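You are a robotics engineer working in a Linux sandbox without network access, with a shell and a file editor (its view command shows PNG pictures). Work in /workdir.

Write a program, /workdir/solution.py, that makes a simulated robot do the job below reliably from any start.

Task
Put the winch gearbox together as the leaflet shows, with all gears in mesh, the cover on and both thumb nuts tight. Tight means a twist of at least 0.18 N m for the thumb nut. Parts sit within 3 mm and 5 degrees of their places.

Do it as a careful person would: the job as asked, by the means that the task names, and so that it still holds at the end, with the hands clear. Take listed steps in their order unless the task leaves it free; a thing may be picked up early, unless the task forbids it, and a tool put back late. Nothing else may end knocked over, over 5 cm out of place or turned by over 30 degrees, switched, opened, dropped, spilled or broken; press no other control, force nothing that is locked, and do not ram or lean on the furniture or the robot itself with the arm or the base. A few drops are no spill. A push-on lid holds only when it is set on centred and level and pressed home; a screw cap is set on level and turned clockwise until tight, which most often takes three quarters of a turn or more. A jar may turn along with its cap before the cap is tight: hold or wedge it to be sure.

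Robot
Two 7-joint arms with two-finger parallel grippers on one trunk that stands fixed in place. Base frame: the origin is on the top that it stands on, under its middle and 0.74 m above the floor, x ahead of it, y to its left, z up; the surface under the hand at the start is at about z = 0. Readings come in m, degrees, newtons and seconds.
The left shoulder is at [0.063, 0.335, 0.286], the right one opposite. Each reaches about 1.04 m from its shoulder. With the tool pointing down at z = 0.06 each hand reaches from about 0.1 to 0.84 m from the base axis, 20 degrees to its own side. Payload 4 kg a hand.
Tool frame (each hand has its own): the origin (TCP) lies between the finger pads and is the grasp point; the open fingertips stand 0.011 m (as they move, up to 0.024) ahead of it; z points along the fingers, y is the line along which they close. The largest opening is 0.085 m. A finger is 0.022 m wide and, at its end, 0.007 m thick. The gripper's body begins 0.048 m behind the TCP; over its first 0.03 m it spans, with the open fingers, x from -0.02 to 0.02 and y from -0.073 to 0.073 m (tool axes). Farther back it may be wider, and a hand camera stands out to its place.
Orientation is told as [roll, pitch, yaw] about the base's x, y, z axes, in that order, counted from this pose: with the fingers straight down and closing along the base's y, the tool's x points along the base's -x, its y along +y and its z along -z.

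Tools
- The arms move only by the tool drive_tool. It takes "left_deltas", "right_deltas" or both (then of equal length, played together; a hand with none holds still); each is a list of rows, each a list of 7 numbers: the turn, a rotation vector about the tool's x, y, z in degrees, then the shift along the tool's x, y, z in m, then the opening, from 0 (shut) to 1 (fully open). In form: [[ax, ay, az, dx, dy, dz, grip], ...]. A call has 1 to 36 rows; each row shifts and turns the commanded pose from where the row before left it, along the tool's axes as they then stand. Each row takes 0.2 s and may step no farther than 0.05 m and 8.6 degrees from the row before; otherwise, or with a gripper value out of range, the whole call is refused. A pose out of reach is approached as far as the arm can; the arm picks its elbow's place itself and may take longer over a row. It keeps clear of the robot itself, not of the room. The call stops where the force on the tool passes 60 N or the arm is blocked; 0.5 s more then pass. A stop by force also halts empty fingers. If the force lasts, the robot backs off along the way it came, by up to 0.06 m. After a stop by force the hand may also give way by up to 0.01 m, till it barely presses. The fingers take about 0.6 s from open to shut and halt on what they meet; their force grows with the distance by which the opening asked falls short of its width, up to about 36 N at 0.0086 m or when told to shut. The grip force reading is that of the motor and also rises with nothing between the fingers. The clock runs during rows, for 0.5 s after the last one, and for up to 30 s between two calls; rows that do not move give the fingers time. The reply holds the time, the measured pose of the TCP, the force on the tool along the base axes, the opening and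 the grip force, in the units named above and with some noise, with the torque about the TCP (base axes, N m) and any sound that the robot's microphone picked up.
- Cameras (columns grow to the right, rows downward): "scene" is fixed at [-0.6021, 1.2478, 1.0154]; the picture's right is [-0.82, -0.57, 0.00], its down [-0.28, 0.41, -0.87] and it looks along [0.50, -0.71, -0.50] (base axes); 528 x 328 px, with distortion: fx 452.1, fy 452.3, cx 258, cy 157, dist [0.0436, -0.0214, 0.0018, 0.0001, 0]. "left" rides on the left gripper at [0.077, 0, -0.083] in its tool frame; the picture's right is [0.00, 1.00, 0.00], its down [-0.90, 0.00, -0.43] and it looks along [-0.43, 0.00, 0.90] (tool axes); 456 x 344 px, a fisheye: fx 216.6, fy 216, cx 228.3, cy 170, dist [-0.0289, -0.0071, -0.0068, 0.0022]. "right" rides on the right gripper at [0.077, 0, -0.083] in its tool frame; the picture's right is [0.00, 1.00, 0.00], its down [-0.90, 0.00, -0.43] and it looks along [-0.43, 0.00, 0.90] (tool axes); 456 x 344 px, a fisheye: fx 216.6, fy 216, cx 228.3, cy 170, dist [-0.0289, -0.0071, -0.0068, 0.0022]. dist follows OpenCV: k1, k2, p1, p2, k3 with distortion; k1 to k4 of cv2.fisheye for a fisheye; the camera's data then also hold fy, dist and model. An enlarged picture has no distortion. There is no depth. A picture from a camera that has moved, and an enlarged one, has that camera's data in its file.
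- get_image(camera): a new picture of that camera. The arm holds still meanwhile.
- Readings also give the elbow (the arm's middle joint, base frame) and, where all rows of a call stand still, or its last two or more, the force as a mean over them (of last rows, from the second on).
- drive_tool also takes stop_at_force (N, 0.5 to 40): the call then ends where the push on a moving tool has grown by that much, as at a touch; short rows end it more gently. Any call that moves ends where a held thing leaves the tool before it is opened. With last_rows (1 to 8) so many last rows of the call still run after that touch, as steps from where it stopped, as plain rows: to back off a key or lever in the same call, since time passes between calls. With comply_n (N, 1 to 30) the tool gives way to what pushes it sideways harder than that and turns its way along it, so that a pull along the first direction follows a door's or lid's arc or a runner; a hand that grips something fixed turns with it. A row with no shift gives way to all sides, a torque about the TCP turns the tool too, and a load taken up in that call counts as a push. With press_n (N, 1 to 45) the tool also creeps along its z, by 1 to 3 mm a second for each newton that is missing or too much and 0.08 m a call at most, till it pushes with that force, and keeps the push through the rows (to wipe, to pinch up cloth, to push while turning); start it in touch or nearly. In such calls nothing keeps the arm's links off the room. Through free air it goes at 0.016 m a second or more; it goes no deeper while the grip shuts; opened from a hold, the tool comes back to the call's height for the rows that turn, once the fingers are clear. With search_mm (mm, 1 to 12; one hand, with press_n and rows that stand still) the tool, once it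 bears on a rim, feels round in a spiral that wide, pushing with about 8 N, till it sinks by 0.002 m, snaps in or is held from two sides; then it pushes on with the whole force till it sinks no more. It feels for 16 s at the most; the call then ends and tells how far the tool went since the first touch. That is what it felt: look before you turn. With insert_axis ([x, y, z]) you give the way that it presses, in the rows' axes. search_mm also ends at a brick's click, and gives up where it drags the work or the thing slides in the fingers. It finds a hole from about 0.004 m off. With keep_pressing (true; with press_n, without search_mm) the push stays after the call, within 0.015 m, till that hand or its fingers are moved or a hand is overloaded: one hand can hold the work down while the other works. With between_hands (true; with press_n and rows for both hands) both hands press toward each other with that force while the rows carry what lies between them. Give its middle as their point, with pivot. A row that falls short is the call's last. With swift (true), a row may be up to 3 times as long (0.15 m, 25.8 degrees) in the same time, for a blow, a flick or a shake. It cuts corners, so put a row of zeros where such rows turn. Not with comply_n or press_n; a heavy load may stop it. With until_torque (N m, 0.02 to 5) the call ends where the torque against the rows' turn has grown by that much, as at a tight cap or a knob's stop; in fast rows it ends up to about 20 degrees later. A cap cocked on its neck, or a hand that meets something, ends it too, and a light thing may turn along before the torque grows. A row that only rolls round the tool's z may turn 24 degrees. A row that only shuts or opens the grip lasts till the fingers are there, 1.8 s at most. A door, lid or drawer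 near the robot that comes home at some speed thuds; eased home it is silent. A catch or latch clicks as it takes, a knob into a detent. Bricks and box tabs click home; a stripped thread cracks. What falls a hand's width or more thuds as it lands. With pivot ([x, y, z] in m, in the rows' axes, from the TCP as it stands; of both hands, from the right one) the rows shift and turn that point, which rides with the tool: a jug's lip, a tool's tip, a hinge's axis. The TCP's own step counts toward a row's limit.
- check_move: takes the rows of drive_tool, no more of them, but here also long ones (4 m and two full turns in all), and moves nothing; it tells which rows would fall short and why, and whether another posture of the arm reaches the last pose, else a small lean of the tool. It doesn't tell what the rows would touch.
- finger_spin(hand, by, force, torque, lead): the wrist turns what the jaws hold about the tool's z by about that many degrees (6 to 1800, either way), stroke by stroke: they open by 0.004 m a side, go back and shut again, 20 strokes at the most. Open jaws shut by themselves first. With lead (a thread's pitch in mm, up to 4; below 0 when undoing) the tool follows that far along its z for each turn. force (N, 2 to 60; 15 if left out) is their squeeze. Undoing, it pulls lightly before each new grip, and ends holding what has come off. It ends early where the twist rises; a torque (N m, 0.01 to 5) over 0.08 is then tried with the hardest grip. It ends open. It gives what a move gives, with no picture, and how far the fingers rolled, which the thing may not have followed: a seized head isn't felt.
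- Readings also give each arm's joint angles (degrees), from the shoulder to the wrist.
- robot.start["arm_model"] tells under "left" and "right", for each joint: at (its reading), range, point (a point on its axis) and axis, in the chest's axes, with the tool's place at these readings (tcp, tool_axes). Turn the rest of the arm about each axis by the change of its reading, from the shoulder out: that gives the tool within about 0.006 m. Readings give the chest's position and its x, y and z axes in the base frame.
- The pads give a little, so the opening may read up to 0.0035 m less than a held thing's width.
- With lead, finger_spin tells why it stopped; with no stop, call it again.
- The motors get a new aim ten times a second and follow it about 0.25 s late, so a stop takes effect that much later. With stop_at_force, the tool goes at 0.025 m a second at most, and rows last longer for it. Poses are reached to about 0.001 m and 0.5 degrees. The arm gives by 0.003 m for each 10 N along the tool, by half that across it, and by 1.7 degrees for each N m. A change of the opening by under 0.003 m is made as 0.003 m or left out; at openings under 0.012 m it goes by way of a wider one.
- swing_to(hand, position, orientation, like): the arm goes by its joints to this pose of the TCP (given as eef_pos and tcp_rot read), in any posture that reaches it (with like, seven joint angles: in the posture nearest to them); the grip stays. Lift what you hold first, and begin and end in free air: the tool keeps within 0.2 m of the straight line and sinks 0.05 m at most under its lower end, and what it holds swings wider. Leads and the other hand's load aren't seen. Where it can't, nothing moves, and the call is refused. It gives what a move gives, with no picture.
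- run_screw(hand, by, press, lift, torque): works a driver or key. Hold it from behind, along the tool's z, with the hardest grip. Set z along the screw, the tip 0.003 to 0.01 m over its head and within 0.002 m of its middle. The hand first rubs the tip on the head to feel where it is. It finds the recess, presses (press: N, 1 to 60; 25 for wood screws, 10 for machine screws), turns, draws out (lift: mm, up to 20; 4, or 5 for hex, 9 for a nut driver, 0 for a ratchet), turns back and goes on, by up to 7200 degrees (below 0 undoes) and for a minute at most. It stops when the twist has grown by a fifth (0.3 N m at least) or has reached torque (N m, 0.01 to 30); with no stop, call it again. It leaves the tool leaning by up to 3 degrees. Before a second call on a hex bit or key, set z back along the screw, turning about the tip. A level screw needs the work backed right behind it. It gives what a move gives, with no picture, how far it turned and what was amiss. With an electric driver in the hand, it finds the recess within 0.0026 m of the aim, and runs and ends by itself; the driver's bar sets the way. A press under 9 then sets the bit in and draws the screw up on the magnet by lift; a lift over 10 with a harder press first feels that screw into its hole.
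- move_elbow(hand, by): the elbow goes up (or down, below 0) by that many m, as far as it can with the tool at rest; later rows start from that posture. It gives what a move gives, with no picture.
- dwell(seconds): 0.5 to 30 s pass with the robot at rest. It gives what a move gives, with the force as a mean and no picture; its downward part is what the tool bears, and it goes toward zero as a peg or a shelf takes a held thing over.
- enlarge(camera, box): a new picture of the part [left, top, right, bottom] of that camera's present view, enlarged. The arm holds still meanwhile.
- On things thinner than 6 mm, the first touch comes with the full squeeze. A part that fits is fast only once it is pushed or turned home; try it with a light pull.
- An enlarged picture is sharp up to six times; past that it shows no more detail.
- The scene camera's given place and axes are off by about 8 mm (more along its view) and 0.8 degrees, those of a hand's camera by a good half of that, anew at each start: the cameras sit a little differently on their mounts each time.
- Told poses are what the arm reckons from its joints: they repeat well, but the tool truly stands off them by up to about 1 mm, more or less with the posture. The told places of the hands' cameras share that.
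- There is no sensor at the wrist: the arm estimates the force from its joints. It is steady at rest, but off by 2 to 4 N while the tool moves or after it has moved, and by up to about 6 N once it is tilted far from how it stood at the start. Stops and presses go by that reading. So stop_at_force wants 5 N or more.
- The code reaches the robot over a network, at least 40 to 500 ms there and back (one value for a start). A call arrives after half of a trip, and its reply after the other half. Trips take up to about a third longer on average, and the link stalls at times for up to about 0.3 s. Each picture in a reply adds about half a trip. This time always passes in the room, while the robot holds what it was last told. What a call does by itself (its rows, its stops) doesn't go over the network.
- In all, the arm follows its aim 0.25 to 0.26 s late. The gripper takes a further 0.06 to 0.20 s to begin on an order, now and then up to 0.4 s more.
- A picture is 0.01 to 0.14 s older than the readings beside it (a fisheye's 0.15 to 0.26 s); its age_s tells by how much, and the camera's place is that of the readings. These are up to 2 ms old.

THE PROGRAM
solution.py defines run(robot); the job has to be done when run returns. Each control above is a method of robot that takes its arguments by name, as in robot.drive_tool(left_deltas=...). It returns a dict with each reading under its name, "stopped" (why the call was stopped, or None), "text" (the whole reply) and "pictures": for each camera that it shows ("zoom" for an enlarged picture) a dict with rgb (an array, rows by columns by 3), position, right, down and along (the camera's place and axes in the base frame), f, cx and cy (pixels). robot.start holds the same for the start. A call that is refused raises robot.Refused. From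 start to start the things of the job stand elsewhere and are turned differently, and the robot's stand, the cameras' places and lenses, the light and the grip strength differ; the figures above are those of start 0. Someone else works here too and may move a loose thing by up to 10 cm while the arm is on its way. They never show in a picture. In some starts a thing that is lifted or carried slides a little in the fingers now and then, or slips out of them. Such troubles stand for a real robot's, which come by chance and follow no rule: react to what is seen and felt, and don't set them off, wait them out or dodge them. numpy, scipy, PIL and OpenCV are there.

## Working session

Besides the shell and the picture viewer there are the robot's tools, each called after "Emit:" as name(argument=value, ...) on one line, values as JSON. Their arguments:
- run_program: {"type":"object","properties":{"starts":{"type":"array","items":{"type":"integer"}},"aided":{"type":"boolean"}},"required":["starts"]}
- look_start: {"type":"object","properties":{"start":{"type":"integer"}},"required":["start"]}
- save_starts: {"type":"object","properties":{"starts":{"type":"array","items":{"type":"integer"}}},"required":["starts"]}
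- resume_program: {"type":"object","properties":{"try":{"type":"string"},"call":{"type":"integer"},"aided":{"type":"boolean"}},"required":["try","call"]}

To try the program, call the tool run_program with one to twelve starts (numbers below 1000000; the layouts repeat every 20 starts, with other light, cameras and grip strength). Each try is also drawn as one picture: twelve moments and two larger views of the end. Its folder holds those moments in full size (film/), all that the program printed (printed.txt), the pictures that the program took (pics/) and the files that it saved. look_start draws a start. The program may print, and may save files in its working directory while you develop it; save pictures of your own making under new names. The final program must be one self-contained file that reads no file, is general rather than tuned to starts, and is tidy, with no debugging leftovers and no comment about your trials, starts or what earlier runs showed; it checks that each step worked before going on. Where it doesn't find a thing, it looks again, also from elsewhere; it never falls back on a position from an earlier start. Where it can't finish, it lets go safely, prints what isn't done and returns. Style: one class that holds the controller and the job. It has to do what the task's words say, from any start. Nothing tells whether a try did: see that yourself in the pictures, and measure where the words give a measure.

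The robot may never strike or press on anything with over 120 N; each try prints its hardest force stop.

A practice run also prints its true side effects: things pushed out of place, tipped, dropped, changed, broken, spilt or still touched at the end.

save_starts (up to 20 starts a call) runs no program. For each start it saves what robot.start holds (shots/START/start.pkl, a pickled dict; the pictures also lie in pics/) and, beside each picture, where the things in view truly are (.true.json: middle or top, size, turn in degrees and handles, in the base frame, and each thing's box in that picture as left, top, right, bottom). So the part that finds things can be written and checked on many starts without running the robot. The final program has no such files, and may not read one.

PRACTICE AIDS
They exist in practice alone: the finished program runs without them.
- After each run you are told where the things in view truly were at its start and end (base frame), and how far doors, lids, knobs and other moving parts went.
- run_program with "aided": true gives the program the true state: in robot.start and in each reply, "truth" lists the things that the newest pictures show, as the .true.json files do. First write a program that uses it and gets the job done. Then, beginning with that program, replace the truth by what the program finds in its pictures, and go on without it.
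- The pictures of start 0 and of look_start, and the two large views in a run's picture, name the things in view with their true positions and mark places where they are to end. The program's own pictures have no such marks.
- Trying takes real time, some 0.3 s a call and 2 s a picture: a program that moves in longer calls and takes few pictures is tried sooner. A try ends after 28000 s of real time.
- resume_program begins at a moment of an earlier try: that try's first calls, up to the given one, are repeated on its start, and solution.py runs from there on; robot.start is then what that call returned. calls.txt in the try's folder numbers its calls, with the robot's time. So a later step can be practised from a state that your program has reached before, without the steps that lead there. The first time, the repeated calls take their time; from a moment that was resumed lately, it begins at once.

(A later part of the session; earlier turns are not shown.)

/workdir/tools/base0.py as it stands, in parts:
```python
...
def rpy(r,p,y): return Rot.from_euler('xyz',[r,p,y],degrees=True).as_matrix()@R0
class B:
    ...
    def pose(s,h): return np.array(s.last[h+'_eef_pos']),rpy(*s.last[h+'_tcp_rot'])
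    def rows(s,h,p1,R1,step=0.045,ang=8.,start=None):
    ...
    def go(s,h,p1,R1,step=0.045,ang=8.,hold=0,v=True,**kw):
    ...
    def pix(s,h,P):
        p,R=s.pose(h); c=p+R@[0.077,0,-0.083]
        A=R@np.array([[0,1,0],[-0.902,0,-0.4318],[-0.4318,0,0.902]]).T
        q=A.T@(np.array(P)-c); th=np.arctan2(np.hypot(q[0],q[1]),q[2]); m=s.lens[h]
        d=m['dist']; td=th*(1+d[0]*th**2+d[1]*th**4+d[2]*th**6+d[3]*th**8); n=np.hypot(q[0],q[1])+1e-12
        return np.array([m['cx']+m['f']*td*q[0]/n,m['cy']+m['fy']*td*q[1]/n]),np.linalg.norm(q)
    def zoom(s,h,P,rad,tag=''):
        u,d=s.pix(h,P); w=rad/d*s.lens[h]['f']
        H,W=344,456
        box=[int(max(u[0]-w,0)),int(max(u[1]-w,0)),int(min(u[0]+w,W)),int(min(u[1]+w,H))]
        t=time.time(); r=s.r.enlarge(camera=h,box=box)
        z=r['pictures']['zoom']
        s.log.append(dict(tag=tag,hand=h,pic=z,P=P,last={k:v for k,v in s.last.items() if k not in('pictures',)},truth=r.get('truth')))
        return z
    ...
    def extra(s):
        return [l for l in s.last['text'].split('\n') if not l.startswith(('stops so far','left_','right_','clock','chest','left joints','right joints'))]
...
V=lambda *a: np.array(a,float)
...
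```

View /workdir/start0/pics/000_scene.png

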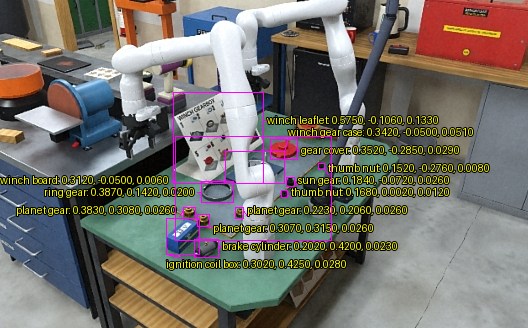

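```bash
cd /workdir; ls runs/012_start1 runs/012_start1/* | head -40; cat runs/012_start1/calls.txt | tail -12; cat runs/012_start1/printed.txt; cat runs/011_start1/printed.txt; cat tools/mont.py
```

```text
runs/012_start1/calls.txt
runs/012_start1/film.png
runs/012_start1/log.pkl
runs/012_start1/printed.txt
runs/012_start1/solution.py

runs/012_start1:
calls.txt
film
film.png
log.pkl
pics
printed.txt
solution.py

runs/012_start1/film:
00_183s.png
01_183s.png
02_195s.png
03_195s.png
04_195s.png
05_209s.png
06_209s.png
07_251s.png
08_251s.png
09_251s.png
10_264s.png
11_264s.png

runs/012_start1/pics:
173_left.json
173_left.png
174_right.json
174_right.png
133 203.5 s drive_tool
134 208.5 s drive_tool
135 210.5 s drive_tool
136 215.8 s drive_tool
137 218.4 s drive_tool
138 250.7 s finger_spin
139 250.9 s get_image
140 251.3 s get_image
141 252.9 s drive_tool
142 256.4 s drive_tool
143 262.1 s drive_tool
144 263.4 s drive_tool
back real 18.6 sim 3.5 [0.3426, -0.1772, 0.1087] [0.2, 0.0, -78.0] 0.0344 [-1.2, 2.1, -1.8] [-0.38, -0.07, -0.07] [  88   57   57   74  -47   73 -132] [] [([0.342, -0.177, 0.087], 81.0, 0)]
turn real 128.7 sim 5.7 [0.3419, -0.1773, 0.1082] [0.0, -0.1, 72.4] 0.0268 [-3.5, 1.2, -1.5] [-0.15, -0.45, -0.16] [ 51  49 -19  72  16  62  36] ['stopped in row 10 (left hand): the held thing left the tool; the commanded pose is now the measured one'] [([0.342, -0.177, 0.086], -107.0, 0)]
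hold real 23.6 sim 1.3 [0.3419, -0.1773, 0.1082] [0.0, -0.1, 72.4] 0.0268 [-3.1, 1.3, -3.0] [-0.17, -0.48, -0.13] [ 51  49 -19  72  16  62  36] [] [([0.342, -0.177, 0.086], -107.0, 0)]
open real 14.0 sim 2.2 [0.3415, -0.178, 0.1176] [-0.1, 0.0, 89.9] 0.0356 [-0.6, 1.9, -2.1] [-0.31, -0.13, -0.03] 13.5 [] [([0.342, -0.177, 0.089], -63.0, 0)]
back real 10.1 sim 2.5 [0.3417, -0.1771, 0.1107] [0.1, -0.3, -126.0] 0.0356 [-1.5, -0.3, -2.8] [0.03, -0.05, -0.14] -77.4 [] [([0.342, -0.177, 0.089], -63.0, 0)]
shut real 14.9 sim 1.3 [0.3419, -0.1769, 0.1117] [0.1, -0.3, -126.2] 0.0268 [-1.4, -0.3, -3.7] [0.18, -0.12, -0.04] -77.3 [] [([0.342, -0.177, 0.089], -63.0, 0)]
turn real 91.8 sim 4.9 [0.3421, -0.177, 0.1105] [-0.1, 0.3, -54.4] 0.0268 [-6.0, 2.2, -1.9] [-0.04, -0.27, -0.04] 139.6 [] [([0.342, -0.177, 0.089], 14.0, 0)]
open real 25.5 sim 1.6 [0.3423, -0.1772, 0.1106] [-0.1, 0.3, -54.3] 0.0356 [-0.6, -1.0, -2.1] [0.2, 0.02, -0.05] 139.6 [] [([0.342, -0.177, 0.089], 14.0, 0)]
back real 18.1 sim 5.2 [0.3421, -0.1773, 0.1101] [0.0, -0.4, -125.7] 0.0356 [-2.4, 0.9, -2.7] [-0.13, -0.38, 0.05] -82.2 [] [([0.342, -0.177, 0.089], 14.0, 0)]
shut real 16.4 sim 1.3 [0.3419, -0.177, 0.1104] [0.0, -0.4, -125.8] 0.0264 [-2.5, 0.7, -2.9] [-0.07, -0.42, 0.01] -82.2 [] [([0.342, -0.177, 0.089], 14.0, 0)]
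turn real 81.5 sim 5.0 [0.3415, -0.1762, 0.1092] [0.0, 0.2, -54.4] 0.0264 [-5.3, 4.1, -1.8] [-0.17, 0.02, -0.05] 136.9 [] [([0.342, -0.177, 0.088], 83.0, 0)]
open real 25.1 sim 2.0 [0.3419, -0.1763, 0.1094] [0.0, 0.2, -54.7] 0.0356 [-1.6, 2.7, -1.5] [-0.45, -0.23, -0.03] 137.3 [] [([0.342, -0.177, 0.088], 82.0, 0)]
back real 12.1 sim 5.3 [0.3422, -0.1773, 0.1096] [0.1, -0.2, -126.2] 0.0356 [-0.3, 0.0, -2.5] [-0.01, -0.01, -0.06] -82.0 [] [([0.342, -0.177, 0.088], 82.0, 0)]
mid real 7.1 sim 2.6 [0.3427, -0.1772, 0.1092] [0.0, 0.1, 89.8] 0.0356 [-1.7, 0.3, -2.5] [-0.09, -0.33, 0.03] 6.2 [] [([0.342, -0.177, 0.088], 82.0, 0)]
416 32.29999999999998 [0.3422, -0.1768, 0.1085] [0.5, 0.6, 90.1] 0.0404 [-2.6, 1.3, -3.7] None ['fingers rolled: 360.0', 'strokes: 4']
   TRUTH [([0.342, -0.177, 0.087], 81.0, 0), ([0.181, -0.223, 0.02], 169.0, 0)]
import sys,cv2,numpy as np
def mont(files,out,cols,scale=1.0):
    ims=[cv2.imread(f) for f in files]
    ims=[cv2.resize(i,None,fx=scale,fy=scale,interpolation=cv2.INTER_CUBIC if scale>1 else cv2.INTER_AREA) for i in ims]
    h=max(i.shape[0] for i in ims);w=max(i.shape[1] for i in ims)
    rows=(len(ims)+cols-1)//cols
    M=np.zeros((rows*h,cols*w,3),np.uint8)
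    for k,i in enumerate(ims):
        M[k//cols*h:k//cols*h+i.shape[0],k%cols*w:k%cols*w+i.shape[1]]=i
        cv2.putText(M,'/'.join(files[k].split('/')[-3::2]),(k%cols*w+3,k//cols*h+12),0,0.4,(0,255,255),1)
    cv2.imwrite(out,M)
if __name__=='__main__':
    mont(sys.argv[4:],sys.argv[1],int(sys.argv[2]),float(sys.argv[3]))
```

```bash
cd /workdir; cat > tools/showlog.py <<'EOF'
import sys,pickle,cv2,numpy as np
L=pickle.load(open(sys.argv[1],'rb')); idx=[int(a) for a in sys.argv[5:]] or range(len(L))
cols=int(sys.argv[3]); sc=float(sys.argv[4])
ims=[]
for i in idx:
    im=cv2.resize(L[i]['pic']['rgb'][...,::-1].copy(),None,fx=sc,fy=sc,interpolation=cv2.INTER_AREA if sc<1 else cv2.INTER_CUBIC)
    cv2.putText(im,'%d %s'%(i,L[i]['tag']),(3,12),0,0.4,(0,255,255)); ims.append(im)
h=max(i.shape[0] for i in ims);w=max(i.shape[1] for i in ims); rows=-(-len(ims)//cols)
M=np.zeros((rows*h,cols*w,3),np.uint8)
for k,i in enumerate(ims): M[k//cols*h:k//cols*h+i.shape[0],k%cols*w:k%cols*w+i.shape[1]]=i
cv2.imwrite(sys.argv[2],M)
EOF
python3 tools/showlog.py runs/003_start1/log.pkl tmp/a.png 4 0.85 6 7 8 9 11 12 14 15 16 17 19 21
```

```text
(no output)
```

View /workdir/tmp/a.png

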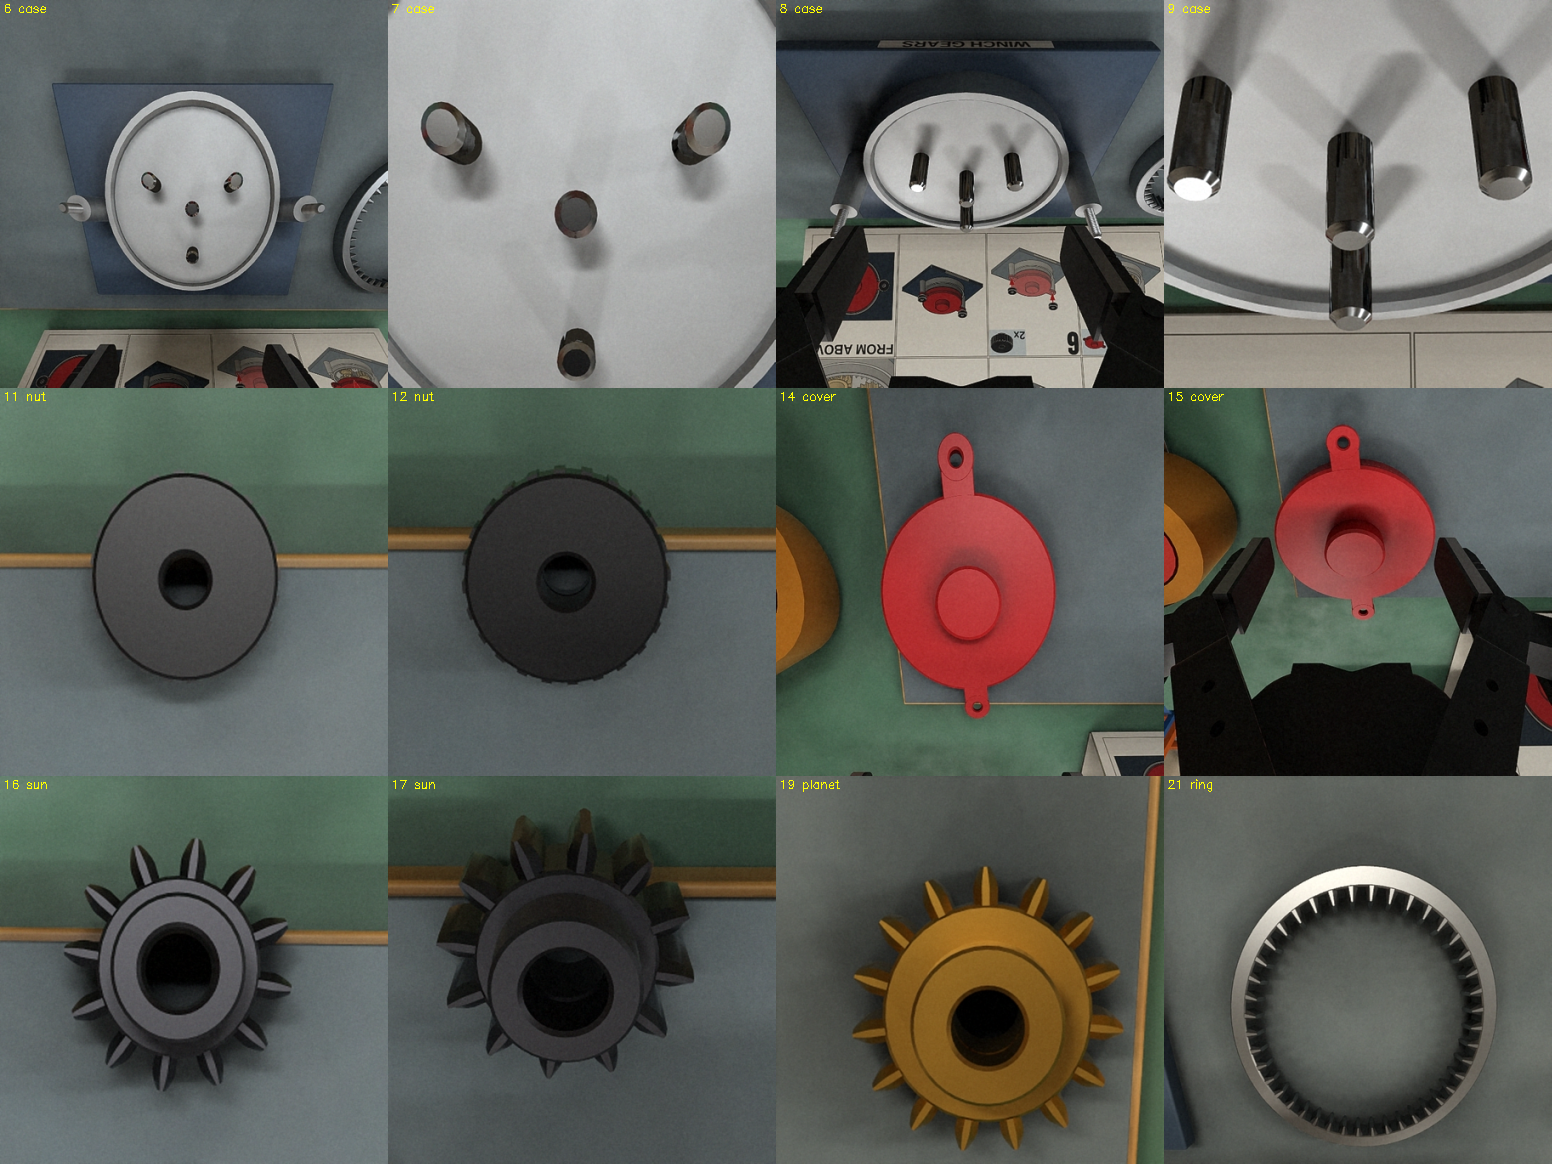

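```bash
cd /workdir; python3 - <<'EOF'
import pickle,numpy as np
s=pickle.load(open('shots/1/start.pkl','rb'))
print(s.keys())
for h in ('left','right'):
    m=s['arm_model'][h]
    print(h,m if not isinstance(m,dict) else {k:v for k,v in m.items()})
print({k:(v if k!='rgb' else v.shape) for k,v in s['pictures']['left'].items()})
L=pickle.load(open('runs/010_start1/log.pkl','rb'))
print([l['tag'] for l in L]); print([t for t in L[-1]['truth']])
print({k:(v if k!='rgb' else v.shape) for k,v in L[0]['pic'].items()})
print(L[0]['last']['text'])
EOF
```

```text
dict_keys(['stopped', 'text', 'clock', 'left_eef_pos', 'left_tcp_rot', 'left_wrist_force', 'left_torque', 'left_finger_gap', 'left_gripper_force', 'left_joint angles', 'left_elbow', 'right_eef_pos', 'right_tcp_rot', 'right_wrist_force', 'right_torque', 'right_finger_gap', 'right_gripper_force', 'right_joint angles', 'right_elbow', 'chest position', 'chest axes', 'pictures', 'arm_model'])
left {'at': [-35.8, 26.58, -63.17, 91.88, 24.21, 76.63, 149.27], 'range': [[-175.0, 175.0], [-126.0, 126.0], [-175.0, 175.0], [2.0, 145.0], [-175.0, 175.0], [-117.0, 117.0], [-175.0, 175.0]], 'point': [[0.06, 0.33, -0.1283], [0.0569, 0.3344, 0.0], [0.1295, 0.3946, 0.1882], [0.2034, 0.4444, 0.3789], [0.3754, 0.3357, 0.3332], [0.464, 0.283, 0.3087], [0.4639, 0.2828, 0.1413]], 'axis': [[0.0, 0.0, -1.0], [-0.585, 0.811, 0.0], [0.3629, 0.2618, 0.8943], [0.3832, 0.8329, -0.3993], [0.8371, -0.4959, -0.2311], [0.5096, 0.8604, -0.0003], [0.0, -0.0003, -1.0]], 'slides': [False, False, False, False, False, False, False], 'tcp': [0.4639, 0.2828, -0.0008], 'tool_axes': [[-1.0, -0.0017, 0.0], [-0.0017, 1.0, -0.0003], [0.0, -0.0003, -1.0]]}
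right {'at': [20.77, 27.39, -21.54, 81.86, 10.2, 72.63, 136.8], 'range': [[-175.0, 175.0], [-126.0, 126.0], [-175.0, 175.0], [2.0, 145.0], [-175.0, 175.0], [-117.0, 117.0], [-175.0, 175.0]], 'point': [[0.06, -0.33, -0.1283], [0.0619, -0.335, 0.0], [0.1546, -0.3067, 0.1868], [0.2411, -0.2675, 0.3747], [0.3822, -0.1267, 0.3137], [0.4559, -0.0574, 0.2822], [0.4558, -0.0572, 0.1147]], 'axis': [[0.0, 0.0, 1.0], [-0.3547, 0.935, 0.0], [-0.4301, -0.1631, -0.8879], [-0.6347, 0.7541, 0.1688], [-0.6965, -0.6528, 0.2979], [-0.6839, 0.7296, -0.0002], [-0.0006, -0.0003, 1.0]], 'slides': [False, False, False, False, False, False, False], 'tcp': [0.4559, -0.0572, -0.0273], 'tool_axes': [[-1.0, 0.0009, -0.0006], [0.0009, 1.0, 0.0003], [0.0006, 0.0003, -1.0]]}
{'position': array([0.3875, 0.2821, 0.3682]), 'right': array([-0.002 ,  1.    , -0.0014]), 'down': array([0.9026, 0.0024, 0.4304]), 'along': array([ 4.304e-01, -5.000e-04, -9.026e-01]), 'f': 216.6, 'cx': 228.3, 'cy': 170.0, 'fy': 216.0, 'dist': array([-0.0289, -0.0071, -0.0068,  0.0022]), 'model': 'fisheye', 'age_s': 0.245, 'rgb': (344, 456, 3)}
['cover', 'coverheld', 'coverover', 'ear', 'coverin', 'coverdone', 'nut', 'nutheld', 'nutover', 'nuton', 'nutdone']
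[{'name': 'ring gear', 'centre': [0.342, -0.101, 0.048], 'size': [0.123, 0.124, 0.016], 'yaw': -81.0, 'tilt': 0, 'foot_top_z': [0.04, 0.056]}, {'name': 'sun gear', 'centre': [0.342, -0.1, 0.054], 'size': [0.034, 0.034, 0.027], 'yaw': 167.0, 'tilt': 0, 'foot_top_z': [0.04, 0.067]}, {'name': 'planet gear', 'centre': [0.376, -0.1, 0.054], 'size': [0.041, 0.041, 0.027], 'yaw': -179.0, 'tilt': 0, 'foot_top_z': [0.04, 0.067]}, {'name': 'planet gear', 'centre': [0.325, -0.13, 0.054], 'size': [0.041, 0.041, 0.027], 'yaw': -36.0, 'tilt': 0, 'foot_top_z': [0.04, 0.067]}, {'name': 'planet gear', 'centre': [0.325, -0.07, 0.054], 'size': [0.041, 0.041, 0.027], 'yaw': 107.0, 'tilt': 0, 'foot_top_z': [0.04, 0.067]}, {'name': 'gear cover', 'centre': [0.342, -0.101, 0.074], 'size': [0.175, 0.124, 0.034], 'yaw': -90.0, 'tilt': 0, 'foot_top_z': [0.057, 0.091]}, {'name': 'thumb nut', 'centre': [0.342, -0.177, 0.089], 'size': [0.027, 0.027, 0.015], 'yaw': 138.0, 'tilt': 0, 'foot_top_z': [0.082, 0.097]}, {'name': 'thumb nut', 'centre': [0.181, -0.223, 0.02], 'size': [0.027, 0.027, 0.015], 'yaw': 168.0, 'tilt': 0, 'foot_top_z': [0.012, 0.027]}, {'name': 'winch gear case', 'centre': [0.342, -0.1, 0.051], 'size': [0.2, 0.16, 0.077], 'yaw': -90.0, 'tilt': 0, 'foot_top_z': [0.012, 0.089]}, {'name': 'winch board', 'centre': [0.312, -0.1, 0.006], 'size': [0.74, 0.27, 0.012], 'yaw': -90.0, 'tilt': 0, 'foot_top_z': [0.0, 0.012]}, {'name': 'winch leaflet', 'centre': [0.572, -0.077, 0.133], 'size': [0.42, 0.193, 0.265], 'yaw': -89.0, 'tilt': 0, 'foot_top_z': [0.0, 0.265]}, {'name': 'red tape gun', 'centre': [0.315, -0.575, 0.029], 'size': [0.307, 0.125, 0.058], 'yaw': 0.0, 'tilt': 0, 'foot_top_z': [0.0, 0.058], 'handles': [[0.222, -0.592, 0.029]]}]
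{'position': array([ 0.4405, -0.4042,  0.163 ]), 'right': array([ 9.460e-02, -9.956e-01, -9.000e-04]), 'down': array([-0.8996, -0.0859,  0.4281]), 'along': array([-0.4263, -0.0397, -0.9037]), 'f': 210.3, 'cx': 230.1, 'cy': 184.6, 'age_s': 0.199, 'rgb': (456, 456, 3)}
clock: 137.5
left_eef_pos: [0.4509, 0.4197, 0.3031]
left_tcp_rot: [0.0, -0.3, 119.9]
left_wrist_force: [-2.3, 0.4, -4.1]
left_mean force: [-2.37, 0.37, -4.16]
left_torque: [-0.14, -0.29, -0.16]
left_finger_gap: 0.0272
left_gripper_force: 0.1
left_joint angles: [-26.3, 14.5, -17.3, 91.2, 4.7, 75.1, 68.3]
left_elbow: [0.1501, 0.3809, 0.6938]
right_eef_pos: [0.3658, -0.4103, 0.0798]
right_tcp_rot: [-0.1, 0.1, -174.6]
right_wrist_force: [0.7, -2.0, -1.1]
right_mean force: [0.96, -1.45, -2.05]
right_torque: [0.19, -0.07, -0.15]
right_finger_gap: 0.06
right_gripper_force: 0.1
right_joint angles: [-8.4, 24.2, 8.6, 128.9, -8.1, 27.3, 28.9]
right_elbow: [0.231, -0.3609, 0.669]
right joints allow a turn about the tool's z of: [270.0, -230.0]
chest position: [-0.0, 0.0001, 0.2858]
chest axes: [[1.0, 0.0, 0.0], [0.0, 1.0, 0.0], [0.0, 0.0, 1.0]]
```

```bash
cd /workdir; cat > tools/job13.py <<'EOF'
def tighten(b,robot):
    h='left'; T=V(0.342,-0.1775,0)
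    def d(tag,rows,**kw):
        t=time.time(); c=b.last['clock']; b.last=l=robot.drive_tool(left_deltas=rows,**kw)
        print(tag,'real %.1f sim %.1f'%(time.time()-t,l['clock']-c),l[h+'_eef_pos'],l[h+'_tcp_rot'],l[h+'_finger_gap'],l[h+'_wrist_force'],l[h+'_torque'],np.round(l[h+'_joint angles']).astype(int),[x[:200] for x in b.extra()],[x for x in l['text'].split('\n') if 'allow' in x],[(t['centre'],t['yaw'],t['tilt']) for t in l['truth'] if t['name']in('thumb nut','winch gear case')],flush=True)
    def back(deg,z):
        p,R=b.cmd[h]; n=int(np.ceil(deg/24))
        d('back',[[0,0,-deg/n,0,0,0,0.42]]*n)
    d('open',[[0,0,0,0,0,0,0.42]]); b.grip[h]=0.42
    b.cmd[h]=b.pose(h)
    b.go(h,T+[0,0,0.1080],rpy(0,0,90))
    d('back',[[0,0,-24,0,0,0,0.42]]*8)
    for k in range(6):
        d('shut',[[0,0,0,0,0,0,0.28]])
        d('turn',[[0,0,24,0,0,0.000067,0.28]]*16,until_torque=0.25)
        if b.last['stopped']: break
        d('open',[[0,0,0,0,0,0,0.42]]+[[0,0,-24,0,0,0,0.42]]*16)
    d('hold',[[0,0,0,0,0,0,0.28]]*2)
    d('open',[[0,0,0,0,0,0,0.42]])
    t=time.time(); b.last=l=robot.finger_spin(hand=h,by=60,lead=1.0,torque=0.3)
    print('spin',time.time()-t,l['text'],[t for t in l['truth'] if t['name']in('thumb nut','winch gear case')])

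def roll_to(b,h,p,yaw,tilt=(0,0)):
    """go with unwrapped yaw"""
    p0,R0_=b.cmd[h]; y0=b.yaw[h]
    n=int(max(np.ceil(np.linalg.norm(p-p0)/0.045),np.ceil(abs(yaw-y0)/8.),1)); rows=[]
    for k in range(n):
        Rk=rpy(0,0,y0+(yaw-y0)*k/n)
        rows.append([0,0,-(yaw-y0)/n,*map(float,Rk.T@(p-p0)/n),b.grip[h]])
    rows+=[[0,0,0,0,0,0,b.grip[h]]]*2
    t=time.time()
    for i in range(0,len(rows),36): b.last=b.r.drive_tool(**{h+'_deltas':rows[i:i+36]})
    b.cmd[h]=(p,rpy(0,0,yaw)); b.yaw[h]=yaw
    print(h,p,yaw,'n',n,'real %.1f'%(time.time()-t),b.last[h+'_eef_pos'],b.last[h+'_tcp_rot'],np.round(b.last[h+'_joint angles']).astype(int),b.extra(),flush=True)

def tile(b,h,x0,x1,y0,y1,tag):
    U=np.array([b.pix(h,[x,y,0.02])[0] for x in np.linspace(x0,x1,3) for y in np.linspace(y0,y1,3)])
    box=[int(max(U[:,0].min(),0)),int(max(U[:,1].min(),0)),int(min(U[:,0].max(),456)),int(min(U[:,1].max(),344))]
    r=b.r.enlarge(camera=h,box=box)
    b.log.append(dict(tag=tag,hand=h,pic=r['pictures']['zoom'],box=box,last={k:v for k,v in b.last.items() if k!='pictures'},truth=r.get('truth')))

def survey(b,robot):
    b.yaw={}
    for h in ('left','right'):
        p,R=b.pose(h); j7=b.last[h+'_joint angles'][6]*(1 if h=='left' else -1)
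        b.yaw[h]=0. if j7>0 else 360.
        b.cmd[h]=(p,rpy(0,0,0))
    truth=list(robot.start['truth'])
    for h,y in (('left',0.2),('right',-0.32)):
        roll_to(b,h,V(0.30,y,0.45),180)
    for h,ys in (('left',(-0.08,0.12,0.32)),('right',(-0.64,-0.44,-0.24))):
        r=robot.get_image(camera=h); b.log.append(dict(tag='fish',hand=h,pic=r['pictures'][h],last={k:v for k,v in b.last.items() if k!='pictures'},truth=r.get('truth')))
        for y in ys:
            for x in (0.04,0.28): tile(b,h,x,x+0.26,y,y+0.24,'tile')
    truth=[t for l in b.log for t in l['truth']]
    case=V(*[t for t in truth if t['name']=='winch gear case'][0]['centre'])
    for h,s in (('right',-1),('left',1)):
        base=180+s*-70
        for dyaw,z,off in ((-70*s,0.22,0.0),(0,0.17,0.03),(70*s,0.22,0.0)):
            yaw=base+dyaw; c=rpy(0,0,yaw)[:,0]
            roll_to(b,h,V(case[0],case[1],z)-off*c,yaw)
            b.zoom(h,case,0.10,'case')
        for name in ('planet gear','sun gear','thumb nut','ring gear','gear cover'):
            seen=[]
            for t in truth:
                P=V(*t['centre']) if 'centre' in t else None
                if t['name']==name and all(np.linalg.norm(P-q)>0.01 for q in seen):
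                    seen.append(P)
                    if (P[1]-case[1])*s>=0 and (t['tilt']>5 or name in('ring gear','gear cover','sun gear') or name=='thumb nut'):
                        yaw=180-s*40
                        roll_to(b,h,V(max(P[0],0.2),P[1],0.23),yaw)
                        b.zoom(h,P,{'ring gear':0.08,'gear cover':0.1}.get(name,0.035),name)
        roll_to(b,h,V(0.40,s*0.45,0.32),180-s*40)
def job(b,robot):
    t=time.time(); print('began',time.ctime())
    (tighten if robot.start['clock']>10 else survey)(b,robot)
    print('ended',time.ctime(),time.time()-t)
EOF
cat tools/base0.py tools/job13.py > solution.py
```

```text
(no output)
```

Emit:
run_program(starts=[20,38,36], aided=true)

```text
start 20: the program crashed; ended at 15 s after 16 calls; force stops 0; side effects: none; picture: runs/013_start20/film.png
truly, at the start (base frame, m): ring gear middle [0.387, 0.142, 0.02], turned -95.0 degrees; sun gear middle [0.184, -0.072, 0.026], turned 75.0 degrees; planet gear middle [0.383, 0.308, 0.026], turned 56.0 degrees; planet gear middle [0.307, 0.315, 0.026], turned -145.0 degrees; planet gear middle [0.223, 0.206, 0.026], turned -38.0 degrees; gear cover middle [0.352, -0.285, 0.029], turned -72.0 degrees; thumb nut middle [0.152, -0.276, 0.008], turned -47.0 degrees; thumb nut middle [0.168, 0.002, 0.012], turned 90.0 degrees; winch gear case middle [0.342, -0.05, 0.051], turned -90.0 degrees; ignition coil box middle [0.302, 0.425, 0.028], turned -84.0 degrees; winch leaflet middle [0.575, -0.106, 0.133], turned -88.0 degrees; winch board middle [0.312, -0.05, 0.006], turned -90.0 degrees; brake cylinder middle [0.202, 0.42, 0.023], turned -102.0 degrees; disc sander plug middle [0.8, 0.092, 0.2], turned 180.0 degrees; disc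 sander cord middle [0.847, 0.124, 0.148]
truly, at the end (base frame, m): ring gear middle [0.387, 0.142, 0.02], turned -95.0 degrees; sun gear middle [0.184, -0.072, 0.026], turned 75.0 degrees; planet gear middle [0.383, 0.308, 0.026], turned 56.0 degrees; planet gear middle [0.307, 0.315, 0.026], turned -145.0 degrees; planet gear middle [0.223, 0.206, 0.026], turned -38.0 degrees; gear cover middle [0.352, -0.285, 0.029], turned -72.0 degrees; thumb nut middle [0.152, -0.276, 0.008], turned -47.0 degrees; thumb nut middle [0.168, 0.002, 0.012], turned 90.0 degrees
began Mon Dec 28 10:40:53 2026
left [0.3  0.2  0.45] 180 n 23 real 17.1 [0.2994, 0.2, 0.45] [0.1, 0.1, -179.8] [-43  -9 -57  84  -8 101 -15] []
right [ 0.3  -0.32  0.45] 180 n 23 real 17.4 [0.2997, -0.32, 0.4496] [0.0, 0.0, 179.8] [  4  -9   2  89   0 101  -3] []
Traceback (most recent call last):
  File "solution.py", line 66, in run
    try: job(b,robot)
         ~~~^^^^^^^^^
  File "solution.py", line 143, in job
    (tighten if robot.start['clock']>10 else survey)(b,robot)
    ~~~~~~~~~~~~~~~~~~~~~~~~~~~~~~~~~~~~~~~~~~~~~~~~^^^^^^^^^
  File "solution.py", line 123, in survey
    case=V(*[t for t in truth if t['name']=='winch gear case'][0]['centre'])
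            ~~~~~~~~~~~~~~~~~~~~~~~~~~~~~~~~~~~~~~~~~~~~~~~~~~^^^
IndexError: list index out of range

start 38: the program ran to its end; ended at 69 s after 46 calls; force stops 0; side effects: none; picture: runs/013_start38/film.png
truly, at the start (base frame, m): ring gear middle [0.307, 0.0, 0.02], turned -76.0 degrees; sun gear middle [0.138, -0.269, 0.026], turned -29.0 degrees; planet gear middle [0.334, 0.182, 0.021], turned 163.0 degrees; planet gear middle [0.223, 0.182, 0.021], turned 144.0 degrees; planet gear middle [0.104, 0.061, 0.019], turned 113.0 degrees; gear cover middle [0.275, -0.432, 0.029], turned -97.0 degrees; thumb nut middle [0.094, -0.162, 0.008], turned 136.0 degrees; thumb nut middle [0.09, -0.434, 0.008], turned -77.0 degrees; winch leaflet middle [0.528, -0.234, 0.133], turned -93.0 degrees; disc sander plug middle [0.75, -0.058, 0.2], turned 180.0 degrees; ignition coil box middle [0.252, 0.275, 0.028], turned -84.0 degrees; winch gear case middle [0.292, -0.2, 0.051], turned -90.0 degrees; cordless polisher middle [0.85, -0.301, 0.294], turned -180.0 degrees; disc sander cord middle [0.797, -0.026, 0.148]; cordless polisher anvil middle [0.85, -0.401, 0.353], turned to -0.0 degrees (shut 0.0, open 360.0); winch board middle [0.262, -0.2, 0.006], turned -90.0 degrees
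truly, at the end (base frame, m): ring gear middle [0.307, 0.0, 0.02], turned -76.0 degrees; sun gear middle [0.138, -0.269, 0.026], turned -29.0 degrees; planet gear middle [0.334, 0.182, 0.021], turned 163.0 degrees; planet gear middle [0.223, 0.182, 0.021], turned 144.0 degrees; planet gear middle [0.104, 0.061, 0.019], turned 113.0 degrees; gear cover middle [0.275, -0.432, 0.029], turned -97.0 degrees; thumb nut middle [0.094, -0.162, 0.008], turned 136.0 degrees; thumb nut middle [0.09, -0.434, 0.008], turned -77.0 degrees; winch leaflet middle [0.528, -0.234, 0.133], turned -93.0 degrees; ignition coil box middle [0.252, 0.275, 0.028], turned -84.0 degrees; red tape gun middle [0.265, -0.675, 0.029], turned 0.0 degrees; winch gear case middle [0.292, -0.2, 0.051], turned -90.0 degrees; winch board middle [0.262, -0.2, 0.006], turned -90.0 degrees; brake cylinder middle [0.152, 0.27, 0.023], turned -102.0 degrees
truly, parts that move: cordless polisher anvil turns from 0 (shut) to 360 (open) degrees: -0 at the start, -0 to -0 on the way, -0 at the end
began Mon Dec 28 10:40:53 2026
left [0.3  0.2  0.45] 180 n 23 real 17.7 [0.2997, 0.2004, 0.4511] [0.0, -0.1, -179.8] [ 11  -5 -15  84  -1 100 -26] []
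right [ 0.3  -0.32  0.45] 180 n 23 real 20.0 [0.3001, -0.3205, 0.4495] [-0.3, 0.1, 180.0] [-73 -17 -48  88 -13 104  23] []
right [ 0.292 -0.2    0.22 ] 320 n 18 real 13.2 [0.2922, -0.2, 0.2191] [0.4, 0.1, -39.8] [-30   4 -60 122   4  55 107] []
right [ 0.2817394  -0.22819078  0.17      ] 250 n 9 real 7.4 [0.2824, -0.2283, 0.1685] [-0.1, 0.1, -110.0] [-20   7 -47 131   7  44  38] []
right [ 0.292 -0.2    0.22 ] 180 n 9 real 9.4 [0.2927, -0.2005, 0.2193] [-0.3, 0.0, 180.0] [-11   2 -41 123   2  55 -30] []
right [ 0.2   -0.269  0.23 ] 220 n 5 real 8.4 [0.2002, -0.2694, 0.2288] [-0.2, 0.2, -139.8] [ -2 -18 -16 135  -6  62  29] []
right [ 0.2   -0.434  0.23 ] 220 n 4 real 5.8 [0.1999, -0.4348, 0.2288] [-0.3, 0.2, -139.8] [-10 -15  21 134   6  61  67] []
right [ 0.275 -0.432  0.23 ] 220 n 2 real 6.4 [0.2758, -0.4318, 0.2289] [-0.2, 0.1, -139.8] [ -6  -4  18 126   1  58  64] []
right [ 0.4  -0.45  0.32] 220 n 4 real 5.1 [0.3999, -0.45, 0.3188] [-0.3, 0.1, -139.8] [-5  7 17 97 -2 76 63] []
left [ 0.292 -0.2    0.22 ] 40 n 18 real 10.4 [0.2925, -0.2004, 0.2205] [0.1, -0.1, 40.1] [ 48  47 -42  62  30  81  55] []
left [ 0.2817394  -0.17180922  0.17      ] 110 n 9 real 10.6 [0.2821, -0.1718, 0.1705] [0.0, -0.1, 110.0] [ 53  42 -25  76  18  67  -9] []
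left [ 0.292 -0.2    0.22 ] 180 n 9 real 11.3 [0.2926, -0.2002, 0.2203] [0.1, 0.1, -179.9] [ 63  41  -8  63   5  76 -70] []
left [0.334 0.182 0.23 ] 140 n 9 real 13.8 [0.3334, 0.1822, 0.2303] [0.1, 0.1, 140.3] [ 12   7 -17 115   2  58   9] []
left [0.223 0.182 0.23 ] 140 n 3 real 7.9 [0.223, 0.1821, 0.2307] [0.0, 0.1, 140.3] [ 17  -7 -22 128  -3  59   2] []
left [0.2   0.061 0.23 ] 140 n 3 real 7.6 [0.2003, 0.06, 0.2307] [0.0, 0.1, 140.2] [ 30   7 -36 116   5  58 -28] []
left [ 0.2   -0.162  0.23 ] 140 n 5 real 9.6 [0.2009, -0.1633, 0.2307] [0.1, 0.1, 140.3] [ 56  35 -32  78  19  72 -49] []
left [0.307 0.    0.23 ] 140 n 5 real 10.7 [0.3079, -0.0001, 0.2304] [0.1, 0.1, 140.3] [ 28  22 -35  98  14  64 -27] []
left [0.4  0.45 0.32] 140 n 11 real 15.0 [0.4002, 0.4498, 0.3205] [0.1, 0.1, 140.2] [-27   8  -8  96   1  77  58] []
ended Mon Dec 28 10:45:22 2026 269.6866614818573

start 36: the program crashed; ended at 21 s after 16 calls; force stops 0; side effects: none; picture: runs/013_start36/film.png
truly, at the start (base frame, m): ring gear middle [0.288, 0.058, 0.02], turned -10.0 degrees; sun gear middle [0.092, -0.224, 0.014], turned -110.0 degrees; planet gear middle [0.371, 0.173, 0.026], turned 71.0 degrees; planet gear middle [0.264, 0.198, 0.026], turned -168.0 degrees; planet gear middle [0.129, -0.1, 0.026], turned 30.0 degrees; gear cover middle [0.287, -0.417, 0.029], turned -77.0 degrees; thumb nut middle [0.159, -0.262, 0.02], turned 162.0 degrees; thumb nut middle [0.161, -0.335, 0.02], turned 121.0 degrees; winch leaflet middle [0.529, -0.149, 0.133], turned -91.0 degrees; disc sander plug middle [0.75, -0.008, 0.2], turned 180.0 degrees; winch gear case middle [0.292, -0.15, 0.051], turned -90.0 degrees; winch board middle [0.262, -0.15, 0.006], turned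 -90.0 degrees; disc sander cord middle [0.797, 0.024, 0.148]; red tape gun middle [0.265, -0.625, 0.029], turned 0.0 degrees; cordless polisher trigger middle [0.85, -0.282, 0.308], slid to -0.0 (shut 0.0, open 0.006); ignition coil box middle [0.252, 0.325, 0.028], turned -84.0 degrees
truly, at the end (base frame, m): ring gear middle [0.288, 0.058, 0.02], turned -10.0 degrees; sun gear middle [0.092, -0.224, 0.014], turned -110.0 degrees; planet gear middle [0.371, 0.173, 0.026], turned 71.0 degrees; planet gear middle [0.264, 0.198, 0.026], turned -168.0 degrees; planet gear middle [0.129, -0.1, 0.026], turned 30.0 degrees; gear cover middle [0.287, -0.417, 0.029], turned -77.0 degrees; thumb nut middle [0.159, -0.262, 0.02], turned 162.0 degrees; thumb nut middle [0.161, -0.335, 0.02], turned 121.0 degrees; ignition coil box middle [0.252, 0.325, 0.028], turned -84.0 degrees
truly, parts that move: cordless polisher trigger slides from 0 (shut) to 6 (open) mm: -0 at the start, -0 to -0 on the way, -0 at the end
began Mon Dec 28 10:40:53 2026
left [0.3  0.2  0.45] 180 n 23 real 18.3 [0.2994, 0.1997, 0.4491] [-0.2, 0.2, -179.9] [ 23  -5  -5  85   0 100 -28] []
right [ 0.3  -0.32  0.45] 180 n 23 real 18.6 [0.2997, -0.3196, 0.4497] [0.0, -0.1, 179.9] [ 53 -14  36  90   8 102 -16] []
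Traceback (most recent call last):
  File "solution.py", line 66, in run
    try: job(b,robot)
         ~~~^^^^^^^^^
  File "solution.py", line 143, in job
    (tighten if robot.start['clock']>10 else survey)(b,robot)
    ~~~~~~~~~~~~~~~~~~~~~~~~~~~~~~~~~~~~~~~~~~~~~~~~^^^^^^^^^
  File "solution.py", line 123, in survey
    case=V(*[t for t in truth if t['name']=='winch gear case'][0]['centre'])
            ~~~~~~~~~~~~~~~~~~~~~~~~~~~~~~~~~~~~~~~~~~~~~~~~~~^^^
IndexError: list index out of range
```

```bash
cd /workdir; python3 - <<'EOF'
import pickle,numpy as np
for r in ('20','38'):
    L=pickle.load(open('runs/013_start%s/log.pkl'%r,'rb'))
    for l in L: print(l['tag'],l['hand'],l.get('box'),round(l['pic']['f']),l['pic']['rgb'].shape,round(l['pic']['cx']),round(l['pic']['cy']),[t['name'][:8] for t in l['truth']])
EOF
python3 tools/showlog.py runs/013_start20/log.pkl tmp/a.png 4 0.85
```

```text
fish left None 217 (344, 456, 3) 228 170 ['ring gea', 'sun gear', 'planet g', 'planet g', 'planet g', 'gear cov', 'thumb nu', 'thumb nu']
tile left [242, 106, 335, 199] 912 (456, 456, 3) -58 314 ['ring gea', 'sun gear', 'planet g', 'planet g', 'planet g', 'gear cov', 'thumb nu', 'thumb nu']
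tile left [244, 10, 338, 119] 529 (456, 456, 3) 9 584 ['ring gea', 'sun gear', 'planet g', 'planet g', 'planet g', 'gear cov', 'thumb nu', 'thumb nu']
tile left [162, 106, 261, 199] 939 (456, 456, 3) 308 311 ['ring gea', 'sun gear', 'planet g', 'planet g', 'planet g', 'gear cov', 'thumb nu', 'thumb nu']
tile left [160, 10, 262, 115] 620 (456, 456, 3) 297 618 ['ring gea', 'sun gear', 'planet g', 'planet g', 'planet g', 'gear cov', 'thumb nu', 'thumb nu']
tile left [96, 107, 186, 198] 840 (456, 456, 3) 622 312 ['ring gea', 'sun gear', 'planet g', 'planet g', 'planet g', 'gear cov', 'thumb nu', 'thumb nu']
tile left [93, 13, 178, 121] 484 (456, 456, 3) 531 570 ['ring gea', 'sun gear', 'planet g', 'planet g', 'planet g', 'gear cov', 'thumb nu', 'thumb nu']
fish right None 217 (344, 456, 3) 228 170 ['ring gea', 'sun gear', 'planet g', 'planet g', 'planet g', 'gear cov', 'thumb nu', 'thumb nu']
tile right [256, 106, 348, 198] 876 (456, 456, 3) -113 316 ['ring gea', 'sun gear', 'planet g', 'planet g', 'planet g', 'gear cov', 'thumb nu', 'thumb nu']
tile right [261, 11, 351, 119] 507 (456, 456, 3) -35 579 ['ring gea', 'sun gear', 'planet g', 'planet g', 'planet g', 'gear cov', 'thumb nu', 'thumb nu']
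tile right [178, 105, 278, 199] 935 (456, 456, 3) 229 312 ['ring gea', 'sun gear', 'planet g', 'planet g', 'planet g', 'gear cov', 'thumb nu', 'thumb nu']
tile right [176, 10, 279, 115] 640 (456, 456, 3) 231 623 ['ring gea', 'sun gear', 'planet g', 'planet g', 'planet g', 'gear cov', 'thumb nu', 'thumb nu']
tile right [108, 106, 200, 198] 873 (456, 456, 3) 571 316 ['ring gea', 'sun gear', 'planet g', 'planet g', 'planet g', 'gear cov', 'thumb nu', 'thumb nu']
tile right [104, 11, 195, 120] 500 (456, 456, 3) 492 575 ['ring gea', 'sun gear', 'planet g', 'planet g', 'planet g', 'gear cov', 'thumb nu', 'thumb nu']
fish left None 217 (344, 456, 3) 228 170 ['ring gea', 'sun gear', 'planet g', 'planet g', 'planet g', 'gear cov', 'thumb nu', 'thumb nu', 'ignition', 'winch le', 'winch ge']
tile left [242, 105, 335, 198] 912 (456, 456, 3) -58 319 ['ring gea', 'sun gear', 'planet g', 'planet g', 'planet g', 'gear cov', 'thumb nu', 'thumb nu', 'ignition', 'winch le', 'winch ge']
tile left [245, 10, 339, 118] 530 (456, 456, 3) 5 586 ['ring gea', 'sun gear', 'planet g', 'planet g', 'planet g', 'gear cov', 'thumb nu', 'thumb nu', 'ignition', 'winch le', 'winch ge']
tile left [163, 105, 261, 198] 949 (456, 456, 3) 306 317 ['ring gea', 'sun gear', 'planet g', 'planet g', 'planet g', 'gear cov', 'thumb nu', 'thumb nu', 'ignition', 'winch le', 'winch ge']
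tile left [161, 10, 263, 115] 622 (456, 456, 3) 293 619 ['ring gea', 'sun gear', 'planet g', 'planet g', 'planet g', 'gear cov', 'thumb nu', 'thumb nu', 'ignition', 'winch le', 'winch ge']
tile left [97, 106, 186, 198] 850 (456, 456, 3) 625 316 ['ring gea', 'sun gear', 'planet g', 'planet g', 'planet g', 'gear cov', 'thumb nu', 'thumb nu', 'ignition', 'winch le', 'winch ge']
tile left [93, 12, 179, 120] 479 (456, 456, 3) 528 571 ['ring gea', 'sun gear', 'planet g', 'planet g', 'planet g', 'gear cov', 'thumb nu', 'thumb nu', 'ignition', 'winch le', 'winch ge']
fish right None 217 (344, 456, 3) 228 170 ['ring gea', 'sun gear', 'planet g', 'planet g', 'planet g', 'gear cov', 'thumb nu', 'thumb nu', 'ignition', 'winch le', 'winch ge']
tile right [257, 106, 348, 199] 883 (456, 456, 3) -118 314 ['ring gea', 'sun gear', 'planet g', 'planet g', 'planet g', 'gear cov', 'thumb nu', 'thumb nu', 'ignition', 'winch le', 'winch ge']
tile right [262, 12, 352, 120] 509 (456, 456, 3) -38 577 ['ring gea', 'sun gear', 'planet g', 'planet g', 'planet g', 'gear cov', 'thumb nu', 'thumb nu', 'ignition', 'winch le', 'winch ge']
tile right [179, 106, 278, 199] 946 (456, 456, 3) 227 311 ['ring gea', 'sun gear', 'planet g', 'planet g', 'planet g', 'gear cov', 'thumb nu', 'thumb nu', 'ignition', 'winch le', 'winch ge']
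tile right [177, 10, 280, 115] 641 (456, 456, 3) 227 623 ['ring gea', 'sun gear', 'planet g', 'planet g', 'planet g', 'gear cov', 'thumb nu', 'thumb nu', 'ignition', 'winch le', 'winch ge']
tile right [109, 106, 200, 199] 885 (456, 456, 3) 573 315 ['ring gea', 'sun gear', 'planet g', 'planet g', 'planet g', 'gear cov', 'thumb nu', 'thumb nu', 'ignition', 'winch le', 'winch ge']
tile right [105, 11, 195, 120] 502 (456, 456, 3) 490 576 ['ring gea', 'sun gear', 'planet g', 'planet g', 'planet g', 'gear cov', 'thumb nu', 'thumb nu', 'ignition', 'winch le', 'winch ge']
case right None 500 (456, 456, 3) 234 325 ['ring gea', 'sun gear', 'planet g', 'planet g', 'planet g', 'gear cov', 'thumb nu', 'thumb nu', 'winch ge', 'winch bo', 'winch le', 'ignition']
case right None 332 (456, 456, 3) 232 343 ['ring gea', 'sun gear', 'planet g', 'planet g', 'planet g', 'gear cov', 'thumb nu', 'thumb nu', 'winch ge', 'winch bo', 'winch le', 'ignition']
case right None 505 (456, 456, 3) 229 324 ['ring gea', 'sun gear', 'planet g', 'planet g', 'planet g', 'gear cov', 'thumb nu', 'thumb nu', 'winch ge', 'winch bo', 'winch le', 'ignition']
sun gear right None 1701 (456, 456, 3) 456 293 ['ring gea', 'sun gear', 'planet g', 'planet g', 'planet g', 'gear cov', 'thumb nu', 'thumb nu', 'winch ge', 'winch bo', 'winch le', 'ignition']
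thumb nut right None 1701 (456, 456, 3) 583 158 ['ring gea', 'sun gear', 'planet g', 'planet g', 'planet g', 'gear cov', 'thumb nu', 'thumb nu', 'red tape', 'winch ge', 'winch bo', 'winch le', 'ignition']
gear cover right None 568 (456, 456, 3) 229 354 ['ring gea', 'sun gear', 'planet g', 'planet g', 'planet g', 'gear cov', 'thumb nu', 'thumb nu', 'winch ge', 'red tape', 'winch bo', 'winch le', 'ignition']
case left None 504 (456, 456, 3) 229 327 ['ring gea', 'sun gear', 'planet g', 'planet g', 'planet g', 'gear cov', 'thumb nu', 'thumb nu', 'winch ge', 'winch bo', 'winch le', 'red tape']
case left None 336 (456, 456, 3) 229 345 ['ring gea', 'sun gear', 'planet g', 'planet g', 'planet g', 'gear cov', 'thumb nu', 'thumb nu', 'winch ge', 'winch bo', 'winch le', 'red tape']
case left None 505 (456, 456, 3) 232 324 ['ring gea', 'sun gear', 'planet g', 'planet g', 'planet g', 'gear cov', 'thumb nu', 'thumb nu', 'winch ge', 'winch bo', 'winch le', 'red tape']
planet gear left None 1701 (456, 456, 3) 239 562 ['ring gea', 'sun gear', 'planet g', 'planet g', 'planet g', 'gear cov', 'thumb nu', 'thumb nu', 'ignition', 'brake cy', 'winch le', 'red tape', 'winch ge', 'winch bo']
planet gear left None 1701 (456, 456, 3) 231 561 ['ring gea', 'sun gear', 'planet g', 'planet g', 'planet g', 'gear cov', 'thumb nu', 'thumb nu', 'ignition', 'brake cy', 'winch le', 'red tape', 'winch ge', 'winch bo']
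planet gear left None 1701 (456, 456, 3) -89 182 ['ring gea', 'sun gear', 'planet g', 'planet g', 'planet g', 'gear cov', 'thumb nu', 'thumb nu', 'ignition', 'brake cy', 'winch le', 'winch ge', 'winch bo', 'red tape']
thumb nut left None 1701 (456, 456, 3) -106 166 ['ring gea', 'sun gear', 'planet g', 'planet g', 'planet g', 'gear cov', 'thumb nu', 'thumb nu', 'winch ge', 'winch bo', 'winch le', 'red tape']
ring gear left None 777 (456, 456, 3) 229 395 ['ring gea', 'sun gear', 'planet g', 'planet g', 'planet g', 'gear cov', 'thumb nu', 'thumb nu', 'winch ge', 'winch bo', 'winch le', 'ignition', 'brake cy', 'red tape', 'disc san']
```

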